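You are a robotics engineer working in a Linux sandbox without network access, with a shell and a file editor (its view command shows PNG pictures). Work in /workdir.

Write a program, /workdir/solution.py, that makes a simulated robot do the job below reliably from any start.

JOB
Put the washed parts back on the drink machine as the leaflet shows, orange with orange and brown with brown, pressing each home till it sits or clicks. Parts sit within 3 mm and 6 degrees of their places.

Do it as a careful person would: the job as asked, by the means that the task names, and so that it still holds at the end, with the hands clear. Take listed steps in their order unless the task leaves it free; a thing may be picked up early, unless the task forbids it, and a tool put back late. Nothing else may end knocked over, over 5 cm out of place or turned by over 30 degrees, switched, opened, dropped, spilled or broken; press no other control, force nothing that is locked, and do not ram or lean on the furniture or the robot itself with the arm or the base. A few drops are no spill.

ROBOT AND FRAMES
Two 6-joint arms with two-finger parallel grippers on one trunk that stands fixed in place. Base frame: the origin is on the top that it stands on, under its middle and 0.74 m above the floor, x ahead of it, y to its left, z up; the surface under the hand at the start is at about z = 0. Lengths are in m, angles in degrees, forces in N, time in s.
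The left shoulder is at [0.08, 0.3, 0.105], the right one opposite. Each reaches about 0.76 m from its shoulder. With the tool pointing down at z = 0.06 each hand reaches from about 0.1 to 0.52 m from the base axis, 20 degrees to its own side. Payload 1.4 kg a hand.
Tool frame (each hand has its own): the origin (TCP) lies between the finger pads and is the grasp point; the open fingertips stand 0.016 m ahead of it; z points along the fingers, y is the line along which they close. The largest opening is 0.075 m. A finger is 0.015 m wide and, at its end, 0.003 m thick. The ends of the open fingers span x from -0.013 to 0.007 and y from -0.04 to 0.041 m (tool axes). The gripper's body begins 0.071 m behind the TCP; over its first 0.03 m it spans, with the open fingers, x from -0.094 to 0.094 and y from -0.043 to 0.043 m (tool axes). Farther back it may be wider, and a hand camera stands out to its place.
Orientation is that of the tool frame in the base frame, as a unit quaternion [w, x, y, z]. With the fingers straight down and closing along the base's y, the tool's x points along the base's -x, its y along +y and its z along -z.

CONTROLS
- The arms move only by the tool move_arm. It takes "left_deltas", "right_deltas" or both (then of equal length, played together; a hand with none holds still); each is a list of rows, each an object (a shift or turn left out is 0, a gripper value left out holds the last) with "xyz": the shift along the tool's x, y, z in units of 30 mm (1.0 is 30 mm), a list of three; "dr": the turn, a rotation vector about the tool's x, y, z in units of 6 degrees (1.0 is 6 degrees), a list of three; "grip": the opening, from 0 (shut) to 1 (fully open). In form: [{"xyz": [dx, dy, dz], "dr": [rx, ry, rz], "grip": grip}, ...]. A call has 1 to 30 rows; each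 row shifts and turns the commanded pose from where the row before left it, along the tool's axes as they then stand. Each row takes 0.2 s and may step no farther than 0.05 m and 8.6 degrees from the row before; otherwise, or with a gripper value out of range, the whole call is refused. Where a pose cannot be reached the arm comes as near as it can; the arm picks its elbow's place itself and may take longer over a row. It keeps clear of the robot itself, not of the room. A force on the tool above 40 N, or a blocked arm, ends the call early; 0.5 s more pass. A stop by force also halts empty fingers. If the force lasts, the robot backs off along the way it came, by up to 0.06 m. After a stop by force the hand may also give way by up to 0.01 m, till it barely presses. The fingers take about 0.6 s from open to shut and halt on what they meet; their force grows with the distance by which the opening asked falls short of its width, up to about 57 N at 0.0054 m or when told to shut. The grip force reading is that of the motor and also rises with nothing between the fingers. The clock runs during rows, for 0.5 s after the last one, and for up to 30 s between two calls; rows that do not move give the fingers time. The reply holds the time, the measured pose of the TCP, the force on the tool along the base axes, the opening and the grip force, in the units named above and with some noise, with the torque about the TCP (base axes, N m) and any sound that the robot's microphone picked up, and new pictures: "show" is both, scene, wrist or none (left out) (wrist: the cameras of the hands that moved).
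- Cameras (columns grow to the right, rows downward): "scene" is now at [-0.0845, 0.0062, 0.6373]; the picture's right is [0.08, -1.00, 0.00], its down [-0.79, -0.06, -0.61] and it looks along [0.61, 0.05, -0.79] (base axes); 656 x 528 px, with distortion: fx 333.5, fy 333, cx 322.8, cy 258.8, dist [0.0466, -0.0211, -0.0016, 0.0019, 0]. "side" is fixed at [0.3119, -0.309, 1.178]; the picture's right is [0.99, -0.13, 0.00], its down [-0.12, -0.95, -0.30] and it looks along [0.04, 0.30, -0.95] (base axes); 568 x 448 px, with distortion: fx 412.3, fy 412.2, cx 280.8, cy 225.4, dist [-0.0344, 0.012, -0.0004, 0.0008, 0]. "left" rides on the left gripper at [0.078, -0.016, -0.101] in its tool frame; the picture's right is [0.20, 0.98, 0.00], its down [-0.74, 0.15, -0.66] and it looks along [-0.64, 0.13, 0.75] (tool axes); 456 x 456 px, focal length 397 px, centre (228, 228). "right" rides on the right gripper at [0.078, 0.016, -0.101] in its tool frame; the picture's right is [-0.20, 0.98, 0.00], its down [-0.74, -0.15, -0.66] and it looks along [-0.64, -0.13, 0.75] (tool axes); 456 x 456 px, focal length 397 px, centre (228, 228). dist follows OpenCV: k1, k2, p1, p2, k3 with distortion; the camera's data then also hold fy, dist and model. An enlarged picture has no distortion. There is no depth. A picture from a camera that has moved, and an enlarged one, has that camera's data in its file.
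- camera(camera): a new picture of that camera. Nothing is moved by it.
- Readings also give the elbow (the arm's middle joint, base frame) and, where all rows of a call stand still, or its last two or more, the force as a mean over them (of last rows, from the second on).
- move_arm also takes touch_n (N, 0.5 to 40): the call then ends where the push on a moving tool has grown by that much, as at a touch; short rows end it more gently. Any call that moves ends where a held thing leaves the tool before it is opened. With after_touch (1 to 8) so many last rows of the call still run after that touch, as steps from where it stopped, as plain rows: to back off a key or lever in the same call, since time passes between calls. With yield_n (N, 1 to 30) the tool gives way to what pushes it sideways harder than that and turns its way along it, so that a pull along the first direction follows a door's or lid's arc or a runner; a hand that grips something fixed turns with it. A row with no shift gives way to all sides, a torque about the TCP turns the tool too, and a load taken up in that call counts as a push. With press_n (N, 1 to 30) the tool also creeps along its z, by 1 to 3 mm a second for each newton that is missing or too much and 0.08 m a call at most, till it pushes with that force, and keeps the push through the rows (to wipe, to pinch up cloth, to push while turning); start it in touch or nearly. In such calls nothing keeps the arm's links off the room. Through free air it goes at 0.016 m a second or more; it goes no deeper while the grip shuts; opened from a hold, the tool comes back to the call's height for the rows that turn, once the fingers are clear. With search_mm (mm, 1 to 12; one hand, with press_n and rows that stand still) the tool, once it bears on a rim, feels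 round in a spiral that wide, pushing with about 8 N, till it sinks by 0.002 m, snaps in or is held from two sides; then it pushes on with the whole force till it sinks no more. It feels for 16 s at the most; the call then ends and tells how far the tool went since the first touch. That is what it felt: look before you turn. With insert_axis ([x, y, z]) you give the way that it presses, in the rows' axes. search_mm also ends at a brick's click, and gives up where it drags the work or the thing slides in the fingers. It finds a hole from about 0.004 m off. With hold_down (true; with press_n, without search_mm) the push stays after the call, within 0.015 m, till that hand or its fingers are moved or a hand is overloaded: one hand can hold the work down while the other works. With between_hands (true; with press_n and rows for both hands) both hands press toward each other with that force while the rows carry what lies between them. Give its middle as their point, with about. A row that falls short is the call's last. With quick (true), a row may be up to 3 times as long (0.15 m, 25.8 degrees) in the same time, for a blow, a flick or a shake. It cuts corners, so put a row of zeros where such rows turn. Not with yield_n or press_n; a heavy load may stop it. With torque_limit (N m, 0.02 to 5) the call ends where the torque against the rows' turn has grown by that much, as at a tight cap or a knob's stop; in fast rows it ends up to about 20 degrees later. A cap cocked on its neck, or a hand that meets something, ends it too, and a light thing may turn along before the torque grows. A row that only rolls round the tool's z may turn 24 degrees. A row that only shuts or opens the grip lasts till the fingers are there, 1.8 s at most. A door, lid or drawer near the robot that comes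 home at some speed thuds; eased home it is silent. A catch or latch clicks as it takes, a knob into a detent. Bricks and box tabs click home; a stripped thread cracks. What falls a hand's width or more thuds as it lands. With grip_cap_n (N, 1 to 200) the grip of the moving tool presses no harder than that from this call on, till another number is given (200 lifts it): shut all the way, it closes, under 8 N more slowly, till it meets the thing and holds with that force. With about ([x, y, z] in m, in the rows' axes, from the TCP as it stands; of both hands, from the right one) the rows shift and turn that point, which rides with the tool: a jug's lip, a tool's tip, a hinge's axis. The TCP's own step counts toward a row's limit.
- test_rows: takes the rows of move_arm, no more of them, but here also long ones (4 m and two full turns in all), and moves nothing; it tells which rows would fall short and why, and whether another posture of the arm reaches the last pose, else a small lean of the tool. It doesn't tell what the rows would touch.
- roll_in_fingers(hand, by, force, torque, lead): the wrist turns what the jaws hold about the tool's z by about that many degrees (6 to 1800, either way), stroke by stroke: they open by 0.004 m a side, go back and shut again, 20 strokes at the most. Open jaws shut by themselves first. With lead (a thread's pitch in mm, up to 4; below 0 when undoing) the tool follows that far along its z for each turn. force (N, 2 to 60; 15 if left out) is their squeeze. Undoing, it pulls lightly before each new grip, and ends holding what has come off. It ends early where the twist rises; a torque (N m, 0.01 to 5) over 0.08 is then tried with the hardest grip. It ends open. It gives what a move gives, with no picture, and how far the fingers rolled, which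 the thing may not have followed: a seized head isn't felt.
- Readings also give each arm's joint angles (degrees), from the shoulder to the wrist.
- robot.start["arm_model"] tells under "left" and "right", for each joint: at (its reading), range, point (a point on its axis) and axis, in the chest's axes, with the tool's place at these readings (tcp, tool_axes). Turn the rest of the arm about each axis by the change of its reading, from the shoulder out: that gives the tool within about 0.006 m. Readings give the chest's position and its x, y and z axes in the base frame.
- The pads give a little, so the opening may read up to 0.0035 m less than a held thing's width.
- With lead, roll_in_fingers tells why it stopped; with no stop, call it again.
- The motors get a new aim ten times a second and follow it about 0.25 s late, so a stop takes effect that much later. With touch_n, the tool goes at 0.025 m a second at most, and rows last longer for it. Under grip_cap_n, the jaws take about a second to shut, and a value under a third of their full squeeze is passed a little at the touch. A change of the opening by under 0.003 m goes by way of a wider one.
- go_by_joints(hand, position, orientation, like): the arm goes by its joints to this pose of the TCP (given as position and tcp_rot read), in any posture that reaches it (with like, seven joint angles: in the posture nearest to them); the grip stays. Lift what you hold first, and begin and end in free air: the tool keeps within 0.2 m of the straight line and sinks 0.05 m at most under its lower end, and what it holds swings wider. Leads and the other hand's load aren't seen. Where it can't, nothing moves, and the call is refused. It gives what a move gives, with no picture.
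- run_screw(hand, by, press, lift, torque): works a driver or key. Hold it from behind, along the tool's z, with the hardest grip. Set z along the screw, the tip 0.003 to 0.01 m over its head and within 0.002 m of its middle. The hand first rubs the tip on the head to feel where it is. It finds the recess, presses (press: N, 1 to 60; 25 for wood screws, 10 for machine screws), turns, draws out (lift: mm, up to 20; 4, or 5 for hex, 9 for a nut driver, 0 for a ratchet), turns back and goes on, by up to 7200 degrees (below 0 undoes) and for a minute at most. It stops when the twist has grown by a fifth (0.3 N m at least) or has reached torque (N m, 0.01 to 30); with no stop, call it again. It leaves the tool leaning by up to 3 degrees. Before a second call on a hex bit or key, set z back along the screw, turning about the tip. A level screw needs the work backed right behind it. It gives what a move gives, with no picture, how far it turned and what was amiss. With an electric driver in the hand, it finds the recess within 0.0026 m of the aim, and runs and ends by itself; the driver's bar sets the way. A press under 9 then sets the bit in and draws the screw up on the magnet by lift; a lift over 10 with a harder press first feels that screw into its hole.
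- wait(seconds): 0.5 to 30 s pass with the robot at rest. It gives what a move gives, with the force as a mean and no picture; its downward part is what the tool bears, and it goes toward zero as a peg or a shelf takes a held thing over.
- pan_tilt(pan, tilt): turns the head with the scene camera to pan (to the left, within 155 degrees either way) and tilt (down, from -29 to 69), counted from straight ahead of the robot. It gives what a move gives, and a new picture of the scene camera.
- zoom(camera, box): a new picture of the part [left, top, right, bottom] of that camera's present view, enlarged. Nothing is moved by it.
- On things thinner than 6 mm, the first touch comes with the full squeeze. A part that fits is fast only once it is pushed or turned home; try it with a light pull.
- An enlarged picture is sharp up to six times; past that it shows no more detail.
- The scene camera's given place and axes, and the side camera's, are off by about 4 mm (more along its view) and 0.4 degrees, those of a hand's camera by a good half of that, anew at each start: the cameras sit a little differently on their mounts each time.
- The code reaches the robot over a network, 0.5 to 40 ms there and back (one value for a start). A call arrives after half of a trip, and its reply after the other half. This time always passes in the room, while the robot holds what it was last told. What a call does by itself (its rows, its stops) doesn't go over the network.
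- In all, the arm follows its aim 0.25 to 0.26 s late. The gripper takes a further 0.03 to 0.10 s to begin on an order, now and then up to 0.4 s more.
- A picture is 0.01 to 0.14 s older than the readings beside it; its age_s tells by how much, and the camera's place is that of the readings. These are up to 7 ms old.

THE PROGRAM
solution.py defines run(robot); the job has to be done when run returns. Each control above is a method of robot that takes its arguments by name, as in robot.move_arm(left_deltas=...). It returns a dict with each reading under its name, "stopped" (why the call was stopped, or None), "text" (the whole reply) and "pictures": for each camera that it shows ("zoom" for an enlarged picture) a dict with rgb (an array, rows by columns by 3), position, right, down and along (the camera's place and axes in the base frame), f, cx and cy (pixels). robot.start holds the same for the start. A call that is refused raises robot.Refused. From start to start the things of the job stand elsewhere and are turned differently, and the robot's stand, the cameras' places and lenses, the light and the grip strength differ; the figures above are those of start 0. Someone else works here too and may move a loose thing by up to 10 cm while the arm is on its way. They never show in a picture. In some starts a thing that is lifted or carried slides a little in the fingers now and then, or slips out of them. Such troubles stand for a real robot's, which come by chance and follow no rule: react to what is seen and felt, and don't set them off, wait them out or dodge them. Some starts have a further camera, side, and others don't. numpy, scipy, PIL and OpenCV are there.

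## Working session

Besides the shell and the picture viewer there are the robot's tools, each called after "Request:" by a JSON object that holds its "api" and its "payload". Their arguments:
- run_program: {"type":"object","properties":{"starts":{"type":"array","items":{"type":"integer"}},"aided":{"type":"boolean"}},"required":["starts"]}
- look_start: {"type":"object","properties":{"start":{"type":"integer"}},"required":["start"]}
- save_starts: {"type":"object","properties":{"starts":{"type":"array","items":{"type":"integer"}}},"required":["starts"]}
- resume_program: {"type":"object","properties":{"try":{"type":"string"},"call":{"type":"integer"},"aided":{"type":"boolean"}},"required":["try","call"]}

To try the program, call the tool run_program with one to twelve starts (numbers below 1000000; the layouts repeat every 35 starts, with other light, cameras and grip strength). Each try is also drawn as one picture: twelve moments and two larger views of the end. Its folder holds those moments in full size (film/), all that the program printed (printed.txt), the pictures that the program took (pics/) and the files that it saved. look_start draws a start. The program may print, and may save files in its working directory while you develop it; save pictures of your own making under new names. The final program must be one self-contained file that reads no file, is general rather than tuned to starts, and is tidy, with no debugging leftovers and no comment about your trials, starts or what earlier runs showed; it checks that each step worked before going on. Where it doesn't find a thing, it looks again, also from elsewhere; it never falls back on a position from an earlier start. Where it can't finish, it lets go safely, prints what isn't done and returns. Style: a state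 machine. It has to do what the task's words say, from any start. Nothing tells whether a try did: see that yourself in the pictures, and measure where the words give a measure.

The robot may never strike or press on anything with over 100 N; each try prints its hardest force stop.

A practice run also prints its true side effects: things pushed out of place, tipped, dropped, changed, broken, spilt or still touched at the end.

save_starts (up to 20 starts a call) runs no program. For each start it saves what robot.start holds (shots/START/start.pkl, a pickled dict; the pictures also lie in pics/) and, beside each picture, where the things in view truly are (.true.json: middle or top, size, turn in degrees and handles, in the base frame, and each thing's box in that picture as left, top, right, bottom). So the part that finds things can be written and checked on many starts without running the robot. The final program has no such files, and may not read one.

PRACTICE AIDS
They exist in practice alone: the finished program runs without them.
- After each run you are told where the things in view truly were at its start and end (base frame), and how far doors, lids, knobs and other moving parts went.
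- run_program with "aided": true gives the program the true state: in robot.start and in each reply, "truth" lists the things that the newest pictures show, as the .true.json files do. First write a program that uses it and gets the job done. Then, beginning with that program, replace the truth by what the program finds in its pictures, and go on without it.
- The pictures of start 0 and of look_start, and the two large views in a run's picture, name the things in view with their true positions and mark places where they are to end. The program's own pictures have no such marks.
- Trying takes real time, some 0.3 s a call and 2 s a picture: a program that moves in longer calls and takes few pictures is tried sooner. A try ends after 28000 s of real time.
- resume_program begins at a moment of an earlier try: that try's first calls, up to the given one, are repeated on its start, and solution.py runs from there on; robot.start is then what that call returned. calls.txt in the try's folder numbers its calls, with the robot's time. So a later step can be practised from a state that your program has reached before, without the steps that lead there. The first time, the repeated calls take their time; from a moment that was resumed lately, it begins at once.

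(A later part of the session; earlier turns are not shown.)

```bash
cd /workdir; ls; wc -l src/*
```

```text
build.py
dev
lg
lq
lr
mont.py
old
pics
runs
shots
solution.py
src
start0
   144 src/10_geometry.py
   181 src/20_solids.py
   154 src/30_shapes.py
   196 src/35_parts.py
   284 src/40_vision.py
   129 src/50_kinematics.py
   269 src/60_arm.py
   137 src/70_planning.py
   274 src/80_bench.py
   145 src/85_grasps.py
   455 src/90_job.py
  2368 total
```

```bash
cd /workdir; cat src/80_bench.py
```

```text
# --------------------------------------------------------------------------
# The bench: all that is known of where things are, and how it is found out
# --------------------------------------------------------------------------

class Bench:
    def __init__(self, robot):
        self.robot = robot
        self.arms = {side: Arm(robot, side) for side in SIDES}
        self.machine = Body("machine", machine_shape(), shift(300))
        self.table = Body("table", table_shape(), None, self.machine)
        self.fixtures = [self.table, Body("others", keep_out_shape(), None, self.machine), Body("trunk", trunk_shape())]
        self.mats = {side: Body("mat", mat_shape(side)) for side in SIDES}
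        self.parts = [Part(kind, side, self.mats[side]) for kind in KINDS for side in kind.sides]
        self.head, self.overview, self.backdrops, self.views, self.seen = Frame(), None, [], [], []

    @property
    def things(self):
        return [self.machine, *self.mats.values(), *self.parts]

    @property
    def scene(self):
        return [self.table, *self.things, *(body for arm in self.arms.values() for body in arm.bodies)]

    def standing(self, *but):
        """All but the arms and what they hold."""
        return [body for body in self.fixtures + self.things
                if body not in but and not any(body.rides_on(arm.hand) for arm in self.arms.values())]

    def obstacles(self, arm, *but):
        other = self.arms[-arm.side]
        return self.standing(*but) + other.bodies + [part for part in self.parts if part.parent is other.hand]

    def pause(self):
        """Let the arms come to rest after a stop, and take in where they are."""
        reply = self.robot.wait(seconds=0.5)
        for arm in self.arms.values():
            arm.note(reply)
            arm.adrift = True

    def zoom(self, point):
        return enlarged(self.robot, "scene", self.overview, point, 400)

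    def survey(self, pan, tilt):
        """Find the machine and the two mats with the head's camera."""
        picture = self.robot.pan_tilt(pan=pan, tilt=tilt)["pictures"]["scene"]
        self.head.local = camera_pose(picture)
        self.overview = View(picture, self.head)
        scene = [self.table]
        for frame in (self.machine, *self.mats.values()):
            if frame is not self.machine:
                frame.local = self.machine.local @ shift(110, 275 * (1 if frame is self.mats[LEFT] else -1))
            bodies = [body for body in self.things if body.rides_on(frame)]
            scene += bodies
            grid = lattice((130, 5), (160 if frame is self.machine else 80, 5), yaw=(12, 3))
            starts = sweep(edge_sets([self.overview], bodies, scene, 8), frame, grid, 1.3, 4)
            settle_on([self.overview], bodies, scene, {frame: (frame.local, lying(200, 20))}, starts)
        self.take_stock({self.machine: (self.machine.local, lying(10, 3)),
                         self.head: (self.head.local, spread(4, 4, 6, 0.4, 0.4, 0.4))})
        if min(self.sight(frame) for frame in (self.machine, *self.mats.values())) < 0.25:
            raise Trouble("the machine or a mat was not found")

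    def take_stock(self, priors):
        """Look closely at the machine and at the mats, which lie loose."""
        views = [self.zoom(frame.middle) for frame in (self.machine, *self.mats.values())]
        priors.update({mat: (mat.local, lying(10, 3)) for mat in self.mats.values()})
        for reaches in ((12, 8, 5), (5, 4, 3)):
            self.seen = edge_sets(views, self.things, self.scene, 10)
            refine(self.seen, priors, reaches)

    def remember(self):
        """Keep the head's first picture, and one with the parts painted out."""
        view = self.overview
        bare = cv2.inpaint(view.rgb.astype(np.uint8), covered(view, self.parts, 5), 3, cv2.INPAINT_TELEA)
        self.backdrops = [shades(view.rgb), shades(bare)]

    def onlookers(self, watcher, subject):
        """Enlarged pictures of a part from the head and from the other hand, and the doubt about their places."""
        views = [enlarged(self.robot, camera, whole, subject.middle, subject.size + 80)
                 for camera, whole in ((watcher.name, watcher.view), ("scene", self.overview))]
        priors = {watcher.hand: (watcher.hand.local, watcher.doubt() + spread(0.5, 0.5, 0.5, 0.1, 0.1, 0.1)),
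                  self.head: (self.head.local, spread(0.5, 0.5, 0.5, 0.05, 0.05, 0.05))}
        marks = [body for body in self.standing(subject) if body.rides_on(self.machine)]
        sets = edge_sets(views, marks, self.scene, 8)
        grid = watcher.eye.local @ lattice(roll=(2, 0.1), pitch=(2, 0.1)) @ inverse(watcher.eye.local)
        assume(*sweep(sets, watcher.hand, grid, 2.5, 1))
        refine(sets, priors, (9, 6, 4))
        return views, priors

    def look(self, arm, subject=None, watcher=None):
        """Find the hand among the things that its camera shows, and with it the part that it is busy with."""
        views, hand = [arm.picture()], arm.hand
        held = subject is not None and subject.parent is hand
        marks = [body for body in self.things if not body.rides_on(hand)]
        doubt = 4 * arm.doubt() + spread(1, 1, 1, 0.3, 0.3, 0.3)
        priors = {hand: (hand.local, doubt)}
        if held:
            slack = spread(2, 0.7, 2, 0.4, 2, 0.4) if watcher else spread(0.3, 0.7, 0.3, 0.4, 1, 0.4)
            subject.local = subject.taken
            priors[subject] = (subject.taken, seen_from(inverse(PAD) @ subject.taken, slack))
        sigma = np.sqrt(np.diag(seen_from(arm.eye.local, doubt)))
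        swing = min(1.5 * (sigma[3:5].max() + sigma[:2].max() / 0.2) / DEG, 13)
        grid = lattice(roll=(swing, 0.5), pitch=(swing, 0.5), yaw=(min(1.5 * sigma[5] / DEG, 6), 1.5))
        grid = arm.eye.local @ grid @ inverse(arm.eye.local)
        starts = sweep(edge_sets(views, marks, self.scene, 10), hand, grid, 2.5, 6 if swing > 6 else 2)
        _, left = settle_on(views, self.things, self.scene, priors, starts)
        if watcher:
            others, cameras = self.onlookers(watcher, subject)
            views += others
            if held:
                own = {frame: (frame.local, 9 * left[frame] + spread(1, 1, 1, 0.2, 0.2, 0.2)) for frame in priors}
                starts = [poses_of(priors), *(self.from_outside(others, subject, belief) for belief in (own, priors))]
                settle_on(views, self.things, self.scene, priors, starts, 10)
            priors.update(cameras)
        priors.update({mat: (mat.local, lying(0.5, 0.2)) for mat in self.mats.values()})
        if subject is not None and not held:
            priors[subject] = (subject.local, subject.doubt)
        left = self.fit(views, priors)
        if subject is not None:
            doubtful = watcher or subject.placed or self.sight(subject) < min(0.55, subject.clear - 0.06)
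            if doubtful and self.shifted(subject):
                if held:
                    subject.slide()
                    priors[subject] = (subject.taken, priors[subject][1])
                else:
                    priors[subject] = (subject.local, priors[subject][1] + spread(1, 1, 1, 1, 1, 1))
                left = self.fit(views, priors)
            subject.clear = self.sight(subject) if held else 1.0
            if not held:
                subject.doubt = left[subject] + lying(0.2, 0.3)
            elif watcher:
                subject.slide()
        score = agreement([edges for edges in self.seen if edges.body in marks])
        if score > 0.3:
            arm.learn(left[hand])
        else:
            arm.reckon()
        return score

    def fit(self, views, priors):
        self.views, self.seen = views, edge_sets(views, self.things, self.scene, 4.5 + len(views) / 2)
        return refine(self.seen, priors, (7, 5, 3, 3))

    def from_outside(self, views, part, priors):
        """The poses of a hand and its load that bring the load to where other cameras show it."""
        assume({frame: expected for frame, (expected, _) in priors.items()})
        starts = sweep(edge_sets(views, [part], self.scene, 10), part.parent, lattice(*[(18, 2)] * 3), 2, 2)
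        settle_on(views, [part], self.scene, priors, starts, 10)
        return poses_of(priors)

    def seek(self, views, part, about, grid, doubt, count, scene):
        """Put a part where some views show it best, out of a grid of motions about a pose; tells how well."""
        about = inverse(part.world) @ about
        starts = sweep(edge_sets(views, [part], scene, 9), part, about @ grid @ inverse(about), 2.5, count)
        priors = {part: (part.local, seen_from(inverse(about), doubt))}
        return settle_on(views, [part], self.scene, priors, starts, 6)[0]

    def shifted(self, part):
        """Whether the last pictures show a part better a little way off; it is then put there."""
        before, score, step = part.local, self.sight(part), part.turn_step
        if any(part.parent is arm.hand for arm in self.arms.values()):
            about, doubt = part.parent.world @ PAD, spread(8, 0.7, 8, 0.4, 12, 0.4)
            margin = 0.12 if len(self.views) == 1 else 0.04
            grid = lattice((12, 1.5), None, (12, 1.5), pitch=(21, 1.5))
        elif part.placed:
            about, doubt, margin, far = part.world, spread(*part.kind.slack), 0.06, 8 * part.kind.level
            grid = shift(-far, 0, 4) @ lattice((4 + far, 2), (4, 2), (6, 2), (3 * step, step), (3 * step, step))
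        else:
            about, margin = pose(None, part.middle), 0.1
            doubt = seen_from(inverse(part.world) @ about, part.doubt) + lying(10, 8)
            grid = lattice((16, 2), (16, 2), yaw=(3 * step, step))
        chance = (sum(len(edges) for edges in self.seen if edges.body is part) + 20) ** -0.5
        better = self.seek(self.views, part, about, grid, doubt, 3, self.scene) > score + max(margin, chance)
        part.local = part.local if better else before
        return better

    def found(self, view, part, grid, doubt, count):
        """Seek a part on a level, and rate the find by its edges and its colours."""
        score = self.seek([view], part, pose(None, part.middle), grid, doubt, count, [self.table, part])
        twins = [other for other in self.parts if other.kind is part.kind and other is not part]
        if score < 0.25 or any(np.linalg.norm(twin.middle - part.middle) < 25 * MM for twin in twins):
            return 0.0
        return score * min(0.4 + likeness(view, part, self.scene), 1)

    def search(self, part):
        """Whether the head's camera shows a part as it lay, but moved by up to a hand's length."""
        before, view, finds = part.local, self.zoom(part.middle), []
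        for reach, count in ((6, 1), (114, 8)):
            grid = lattice((reach, 3), (reach, 3), yaw=None if part.kind.turns == ROUND else (24, 6))
            finds.append((self.found(view, part, grid, lying(200, 30), count), part.local))
            part.local = before
        return self.adopt(part, view, *max(finds, key=lambda find: find[0]), 0.4)

    def search_all(self, part, camera, whole, pixels):
        """Whether a camera shows a fallen part near one of some points of its view, whichever way up."""
        before, eye, finds = part.local, whole.world[:3, 3], []
        reach = 20 + part.size / 4
        grid = lattice((reach, 3), (reach, 3), yaw=(15, 2 * part.turn_step))
        for ray in whole.rays(np.array(pixels).reshape(-1, 2)):
            spot = eye + ray * trace(self.standing(part), eye, ray[None])[0]
            view = enlarged(self.robot, camera, whole, spot, part.size + 140)
            for rest in part.rests():
                part.put(pose(None, spot + (ray / ray[2] - [0, 0, 1]) * carry(rest, part.shape.middle)[2]) @ rest)
                rating = self.found(view, part, grid, spread(200, 200, 3, 6, 6, 30), 2)
                weight = (rating - 0.2) * len(Edges(view, part, self.scene)) ** 0.3 if rating else -1
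                finds.append((weight, rating, part.local, view))
            part.local = before
            if max(find[1] for find in finds) > 0.55:
                break
        _, rating, local, view = max(finds, key=lambda find: find[0], default=(0, 0, before, whole))
        return self.adopt(part, view, rating, local, 0.35)

    def adopt(self, part, view, rating, local, enough):
        """Put a part where it was found, if that find is good enough."""
        if rating > enough:
            part.local = local
            self.ground(part, unit(part.middle - view.world[:3, 3]))
            part.doubt = spread(4, 4, 2, 0.3, 0.3, 4) if lean(part.world) < 0.5 else spread(4, 4, 4, 4, 4, 4)
        return rating > enough

    def changes(self, part):
        """The points at which the head's view differs most from what it was at first, other parts apart."""
        view = View(self.robot.camera(camera="scene")["pictures"]["scene"], self.head)
        change = np.min([abs(shades(view.rgb) - backdrop).max(2) for backdrop in self.backdrops], 0)
        known = covered(view, [body for body in self.scene if body.berth or (body in self.parts and body is not part)], 3)
        return self.blots(part, view, np.clip(change - 0.08, 0, 0.3) * (1 - 0.75 * known), 5)

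    def oddities(self, part, view):
        """The points at which a view differs most from what it should show."""
        expected = painted(view, [body for body in self.scene if body is not part])[..., :3]
        known = expected[..., 0] >= 0
        cast = shades(view.rgb) - shades(np.maximum(expected, 0))
        cast -= np.median(cast[known], axis=0)
        return self.blots(part, view, np.clip(np.maximum(np.ptp(cast, axis=2), abs(cast.mean(2)) / 2) - 0.25, 0, 0.3) * known, 3)

    def blots(self, part, view, marks, count):
        """The middles of the densest few blots of about a part's size, out of those on the table within reach."""
        eye = view.world[:3, 3]
        size = part.size * MM * view.focal[0] / eye[2]
        density = cv2.GaussianBlur(marks.astype(np.float32), (0, 0), size / 7)
        rows, columns = np.nonzero((density == maximum_filter(density, int(size / 2))) & (density > 0.005))
        pixels = np.c_[columns, rows][np.argsort(-density[rows, columns])]
        rays = view.rays(pixels)
        spots = eye + rays * trace(self.standing(part), eye, rays)[0][:, None]
        return pixels[(spots[:, 0] > -50 * MM) & (np.linalg.norm(spots[:, :2] * [1, 0.8], axis=1) < 0.75)][:count]

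    def ground(self, part, way):
        """Slide a part along a line of sight till it rests on something."""
        places = np.array([pose(None, way * far * MM) @ part.world for far in range(-20, 60)])
        touching = clearance(place_beads(places, outline_beads(part.shape)), self.standing(part)) < 0
        if touching.any() and not touching[0]:
            part.put(places[touching.argmax()])

    def missing(self, parts):
        """Those of some parts that the last look should have shown and did not."""
        due = Counter()
        for edges in self.seen:
            due[edges.body] += (edges.local()[:, 2] > 0.12).sum()
        return [part for part in parts if due[part] > 40 and self.sight(part) < 0.22]

    def sight(self, part):
        """How well the last look agreed with where a part is thought to be."""
        return agreement([edges for edges in self.seen if edges.body is part])

    def find_fingers(self, arm):
        """Whether the fingers in the hand's picture tell how its camera sits on the mount."""
        views, before = [arm.picture()], arm.eye.local
        priors = {arm.eye: (before, spread(2, 2, 3, 0.3, 0.3, 0.3))}
        starts = sweep(edge_sets(views, arm.fingers, arm.fingers), arm.eye, lattice((8, 0.7), (8, 0.7), (14, 1.5)), 1.5, 4)
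        for _ in range(2):
            score, starts = settle_on(views, arm.fingers, arm.fingers, priors, starts, 5)[0], [{}]
        arm.eye.local = arm.eye.local if score > 0.5 else before
        return score > 0.5
```

```bash
cd /workdir; sed -n 1,330p src/90_job.py
```

```text
# --------------------------------------------------------------------------
# The job, as a state machine: each state does one step and names the next
# --------------------------------------------------------------------------

PATIENCE = 6


def aside(side):
    return hand_at(150, 470 * side, 190, 50 * side, 15)


def drawn_back(hand):
    return shift(z=15) @ hand @ shift(z=-20)


class Job:
    def __init__(self, robot):
        self.robot, self.bench = robot, Bench(robot)
        self.todo = list(self.bench.parts)
        self.failures = Counter()       # of each state, with the present part
        self.arm, self.grasp, self.origin = self.bench.arms[LEFT], None, None
        self.gate = self.misses = 0

    def run(self, state=None):
        state = state or self.rise
        while state:
            try:
                state = state()
            except (Trouble, self.robot.Refused) as trouble:
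                state = self.after(state, trouble)

    def after(self, state, trouble):
        """The state that follows on a step that did not work."""
        self.failures[state.__name__] += 1
        self.bench.pause()
        if self.failures[state.__name__] < PATIENCE:
            again = (self.rise, self.survey, self.calibrate, self.release, self.put_back, self.finish)
            return state if state in again else self.recover
        if state == self.finish:
            print(f"Not done: drawing the hands clear ({trouble}).")
            return None
        if state == self.put_back:
            print(f"Not done: laying down what is held ({trouble}).")
            return self.finish
        print(f"Not done: {self.part.title} ({trouble})", *(part.title for part in self.todo[1:]), sep=", ")
        return self.put_back

    # Where the present part is, and where it has to go

    @property
    def part(self):
        return self.todo[0]

    @property
    def kind(self):
        return self.part.kind

    @property
    def other(self):
        return self.bench.arms[-self.arm.side]

    @property
    def planner(self):
        return Planner(self.bench, self.part, sum(self.failures.values()))

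    @property
    def home(self):
        return self.bench.machine.world @ self.part.home

    @property
    def way(self):
        return self.bench.machine.world[:3, :3] @ self.kind.way

    @property
    def leads(self):
        return np.array(self.kind.gates[self.gate].leads) * MM

    @property
    def leading(self):
        """The middle of the leading points, in the hand."""
        return carry(self.part.local, self.leads.mean(0))

    @property
    def stations(self):
        """The part's poses through its gate; from the second miss on, each try aims a little elsewhere."""
        count = max(self.misses - 1, 0)
        across = min(0.6 * count, 2.5) * np.roll([np.cos(2.4 * count), np.sin(2.4 * count), 0], self.kind.level)
        return [shift(*across) @ station for station in self.kind.stations(self.arm.side, self.gate)]

    def seat(self, part):
        return next(other for other in self.bench.parts if part.goes_on(other))

    def before(self, distance):
        return shift(*-distance * self.kind.way) @ self.stations[0]

    def carrying(self, station):
        """The hand's pose that brings the part to a pose relative to its home."""
        return self.home @ station @ inverse(self.part.local)

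    def off(self, station):
        """How far (mm) the part's leading points are from those of a pose: short of it, and beside the way."""
        miss = (carry(self.home @ station, self.leads) - carry(self.part.world, self.leads)) / MM
        return (miss @ self.way).max(), np.linalg.norm(np.cross(miss, self.way), axis=1).max()

    def past_gate(self):
        gate = self.kind.gates[self.gate]
        short, beside = self.off(gate.place)
        return beside < 7 and (short < 4.5 - gate.depth or self.arm.clicked)

    def near_gate(self):
        short, beside = self.off(self.kind.gates[self.gate].place)
        return beside < 12 and short < 12

    def sits(self):
        """Whether the last look showed the part in its place; what has been put right before is judged more mildly."""
        distance, angle = np.array(self.part.astray()) / (1 + self.failures["check"] / 4)
        return self.part.pressed and self.bench.sight(self.part) > 0.25 and distance < 2.4 and angle < 4.5

    # Moves that several states share

    def go(self, arm, goal, opening=None):
        room = Room(arm, self.bench.obstacles(arm), arm.width if opening is None else opening, arm.held)
        arm.travel(room.route(arm.chain.joints(goal)), opening=opening)

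    def clear_view(self):
        for side, arm in self.bench.arms.items():
            if arm.held is None:
                self.go(arm, aside(side))

    def vantages(self, side):
        return (self.bench.machine.world @ hand_at(-40, 190 * side, 190, -10 * side, 20),
                self.bench.mats[side].world @ hand_at(-110, 0, 150, 0, 10))

    def post(self, arm, station, bodies):
        """Bring a hand to where it sees the part at a station, clear of the other arm's bodies."""
        x, y, z = carry(self.part.home @ station, self.part.shape.middle) / MM
        posts, costs = [], []
        for back, out, high, yaw, pitch in product(range(-190, 0, 30), range(110, 240, 30), range(160, 330, 25),
                                                   (-14, 0, 14), (-7, 0, 7)):
            ahead, across = x - back, y - out * arm.side
            aim = np.arctan2([across, z - high], [ahead, np.hypot(ahead, across) + 128]) / DEG
            posts.append(hand_at(back, out * arm.side, high, aim[0] + yaw, aim[1] + 60 + pitch))
            costs.append(abs(high - z - 75) / 40 + abs(abs(aim[0]) - 65) / 12 + abs(out - 150) / 60
                         + abs(yaw) / 14 + abs(pitch) / 7)
        posts, costs = np.array([*self.bench.machine.world @ posts, aside(arm.side)]), np.array([*costs, 40])
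        room = Room(arm, self.bench.standing() + bodies, 0)
        q = arm.chain.joints(posts)
        costs += 15 / np.maximum(room.leeway(q), 0.1) + np.maximum(12 - room.leeway(q), 0) / 2
        good = np.r_[np.argsort(costs)[:500], -1]
        gaps = room.gaps(q[good]) / MM
        self.go(arm, posts[good[np.nanargmin(costs[good] + 15 / np.maximum(gaps, 0.1) + np.maximum(28 - gaps, 0) / 2)]], 0)
        self.bench.look(arm)

    def post_watcher(self, *workings):
        """Let the other hand watch the part go in, clear of the working arm at some poses."""
        arm, opening = self.arm, self.kind.opening(self.kind.width)
        ghosts = [body for working in workings for body in arm.ghost(arm.chain.joints(working), opening)]
        loads = [Body("load", arm.held.shape, working @ arm.held.local) for working in workings if arm.held]
        self.post(self.other, self.before(0), ghosts + loads)

    def look(self):
        self.bench.look(self.arm, self.part, self.other)

    def let_go(self, arm):
        if arm.held is not None:
            arm.held.attach(self.bench.machine)
            arm.held = None
        if arm.shut and arm.width > 0.6:
            arm.grip(self.kind.opening(arm.width))
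        arm.travel(way_out(arm, arm.hand.world, arm.width, self.bench.obstacles(arm)), 14)

    # The states

    def rise(self):
        for side, arm in self.bench.arms.items():
            up = shift(-40, 0, 60) @ arm.hand.world @ spin(y=-12)
            first = arm.line(up) if arm.hand.world[2, 3] < 160 * MM else [arm.q]
            arm.travel(np.vstack([first, arm.chain.joints(aside(side))]), 40)
        return self.survey

    def survey(self):
        tries = self.failures["survey"]
        self.bench.survey((0, 10, -10)[tries % 3], 52 + 6 * (tries // 3))
        for part in self.bench.missing(self.todo):
            self.bench.search(part)
        self.bench.remember()
        return self.calibrate

    def calibrate(self):
        for side, arm in self.bench.arms.items():
            found = self.bench.find_fingers(arm)
            for place in self.vantages(side):
                self.go(arm, place)
                found = found or self.bench.find_fingers(arm)
                self.bench.look(arm)
            if not found:
                raise Trouble("the fingers were not found in the picture")
        return self.plan

    def plan(self):
        if self.failures["regrasp"] >= PATIENCE:
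            raise Trouble("no grip takes it home")
        self.origin, self.gate = self.part.world, 0
        self.grasp = self.planner.grasp()
        self.arm = self.grasp.arm
        self.failures["regrasp"] += self.grasp.spot is not None
        return self.pick

    def pick(self):
        bench, arm, other, part, grasp = self.bench, self.arm, self.other, self.part, self.grasp
        grip, opening = grasp.turn @ grasp.grip, self.kind.opening(grasp.width)
        reach = arm.line(shift(z=50) @ part.world @ grip, part.world @ grip)
        if other.held is None and not Room(arm, other.bodies, opening).gaps(reach).min() > 25 * MM:
            self.go(other, aside(other.side))
        above = inverse(part.world) @ arm.chain.tool(way_out(arm, part.world @ grip, opening, bench.obstacles(arm))[-1])
        self.go(arm, part.world @ above, opening)
        bench.look(arm, part)
        if bench.sight(part) < 0.25 - 0.02 * self.failures["pick"] or (not self.failures["pick"] and bench.missing(self.todo)):
            raise Trouble("it is not where it was")
        arm.travel(np.vstack([arm.line(part.world @ above), arm.line(part.world @ grip, part.world @ above)]), 12)
        arm.span = grasp.width
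        arm.grip(0)
        if not arm.holding():
            raise Trouble("the fingers did not close on it")
        self.origin, part.placed, part.pressed = part.world, False, False
        part.put(part.world @ grasp.turn)
        part.doubt = seen_from(grasp.turn, part.doubt) + seen_from(inverse(grasp.grip), spread(0.1, 1.5, 0.1, 0.01, 0.01, 2))
        arm.held, arm.clicked, part.taken = part, False, inverse(grasp.grip)
        if other.held is part:
            self.let_go(other)
            part.doubt = spread(2, 2, 2, 2, 2, 2)
        bench.look(arm, part)
        part.attach(arm.hand)
        part.slide()
        if grasp.spot is None and self.past_gate():
            self.post_watcher(arm.hand.world)
            self.look()
            return self.advance
        return self.lift

    def lift(self):
        arm = self.arm
        room = Room(arm, self.bench.obstacles(arm), arm.width)
        tops = [shift(z=height) @ arm.hand.world for height in (35, 25, 15)]
        arm.glide(next((top for top in tops if np.isfinite(room.strain(top[None]))[0]), tops[-1]))
        self.bench.look(arm, self.part)
        return self.carry if self.grasp.spot is None else self.set_down

    def set_down(self):
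        arm, part, spot, handed = self.arm, self.part, self.grasp.spot, self.grasp.handed
        self.go(self.other, aside(self.other.side))
        self.go(arm, shift(z=15) @ spot @ inverse(part.local))
        self.bench.look(arm, part)
        arm.push(spot @ inverse(part.local), DOWN, carry(part.local, part.shape.middle), 0 if handed else 3)
        self.bench.look(arm, part)
        part.attach(self.bench.machine)
        part.doubt = spread(2, 2, 2, 1.5, 1.5, 2)
        if not handed:
            part.lay(spot)
            self.let_go(arm)
        return self.plan

    def carry(self):
        arm, part, kind = self.arm, self.part, self.kind
        strains = self.planner.placing(arm, kind.alike @ inverse(part.local), 4)
        if self.grasp.spot is not None or arm.span != kind.width or not np.isfinite(strains.min()):
            self.grasp = self.planner.regrasp(arm)
            return self.set_down
        turned = inverse(kind.alike[strains.argmin()])
        part.local, part.taken, self.gate = part.local @ turned, part.taken @ turned, 0
        if arm.side != part.side:
            self.go(self.other, aside(self.other.side))
            self.go(arm, self.carrying(self.before(15)))
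        self.post_watcher(self.carrying(self.before(10)), self.carrying(kind.rest))
        self.go(arm, self.carrying(self.before(15)))
        self.look()
        return self.align

    def align(self):
        within = 2.2 if self.kind.gates[self.gate].cant else 1.3
        for _ in range(3):
            self.arm.approach(self.carrying(self.before(3)), self.way, carry(self.part.local, self.leads), 0.6 * within)
            self.look()
            if self.off(self.before(3))[1] < within:
                break
        return self.enter

    def enter(self):
        arm, force = self.arm, self.kind.gates[self.gate].force
        arm.clicked = False
        if force:
            arm.push(self.carrying(self.before(-2)), self.way, self.leading, force, wiggle=self.misses % 2 * force / 2)
        else:
            arm.feel([self.carrying(station) for station in self.stations[1:]])
        self.look()
        if self.past_gate():
            return self.advance
        self.misses += 1
        if self.misses % 4 == 0:
            raise Trouble("it does not go in")
        return self.align

    def advance(self):
        if self.gate + 1 == len(self.kind.gates):
            return self.press
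        self.gate, self.misses = self.gate + 1, 0
        if self.past_gate():
            return self.advance
        self.arm.glide(self.carrying(self.before(6)), 4)
        return self.align

    def press(self):
        arm, kind, failed = self.arm, self.kind, self.failures["press"]
        for force in kind.forces:
            arm.push(self.carrying(kind.rest), self.way, self.leading, force)
            if not arm.clicked or self.off(kind.rest)[0] > 2.5:
                self.look()
            short, beside = self.off(kind.rest)
            within = 8 if kind.shoves is not None else 1.5 + arm.clicked + failed / 2
            caught = arm.clicked or not kind.clicks or (failed and force == kind.forces[-1])
            if caught and short < within and beside < within + 3.5:
                self.part.pressed = True
                return self.release
        raise Trouble("it does not go all the way in")

    def release(self):
        part = self.part
        part.placed, part.doubt = True, spread(2, 2, 2, 2, 2, 2)
```

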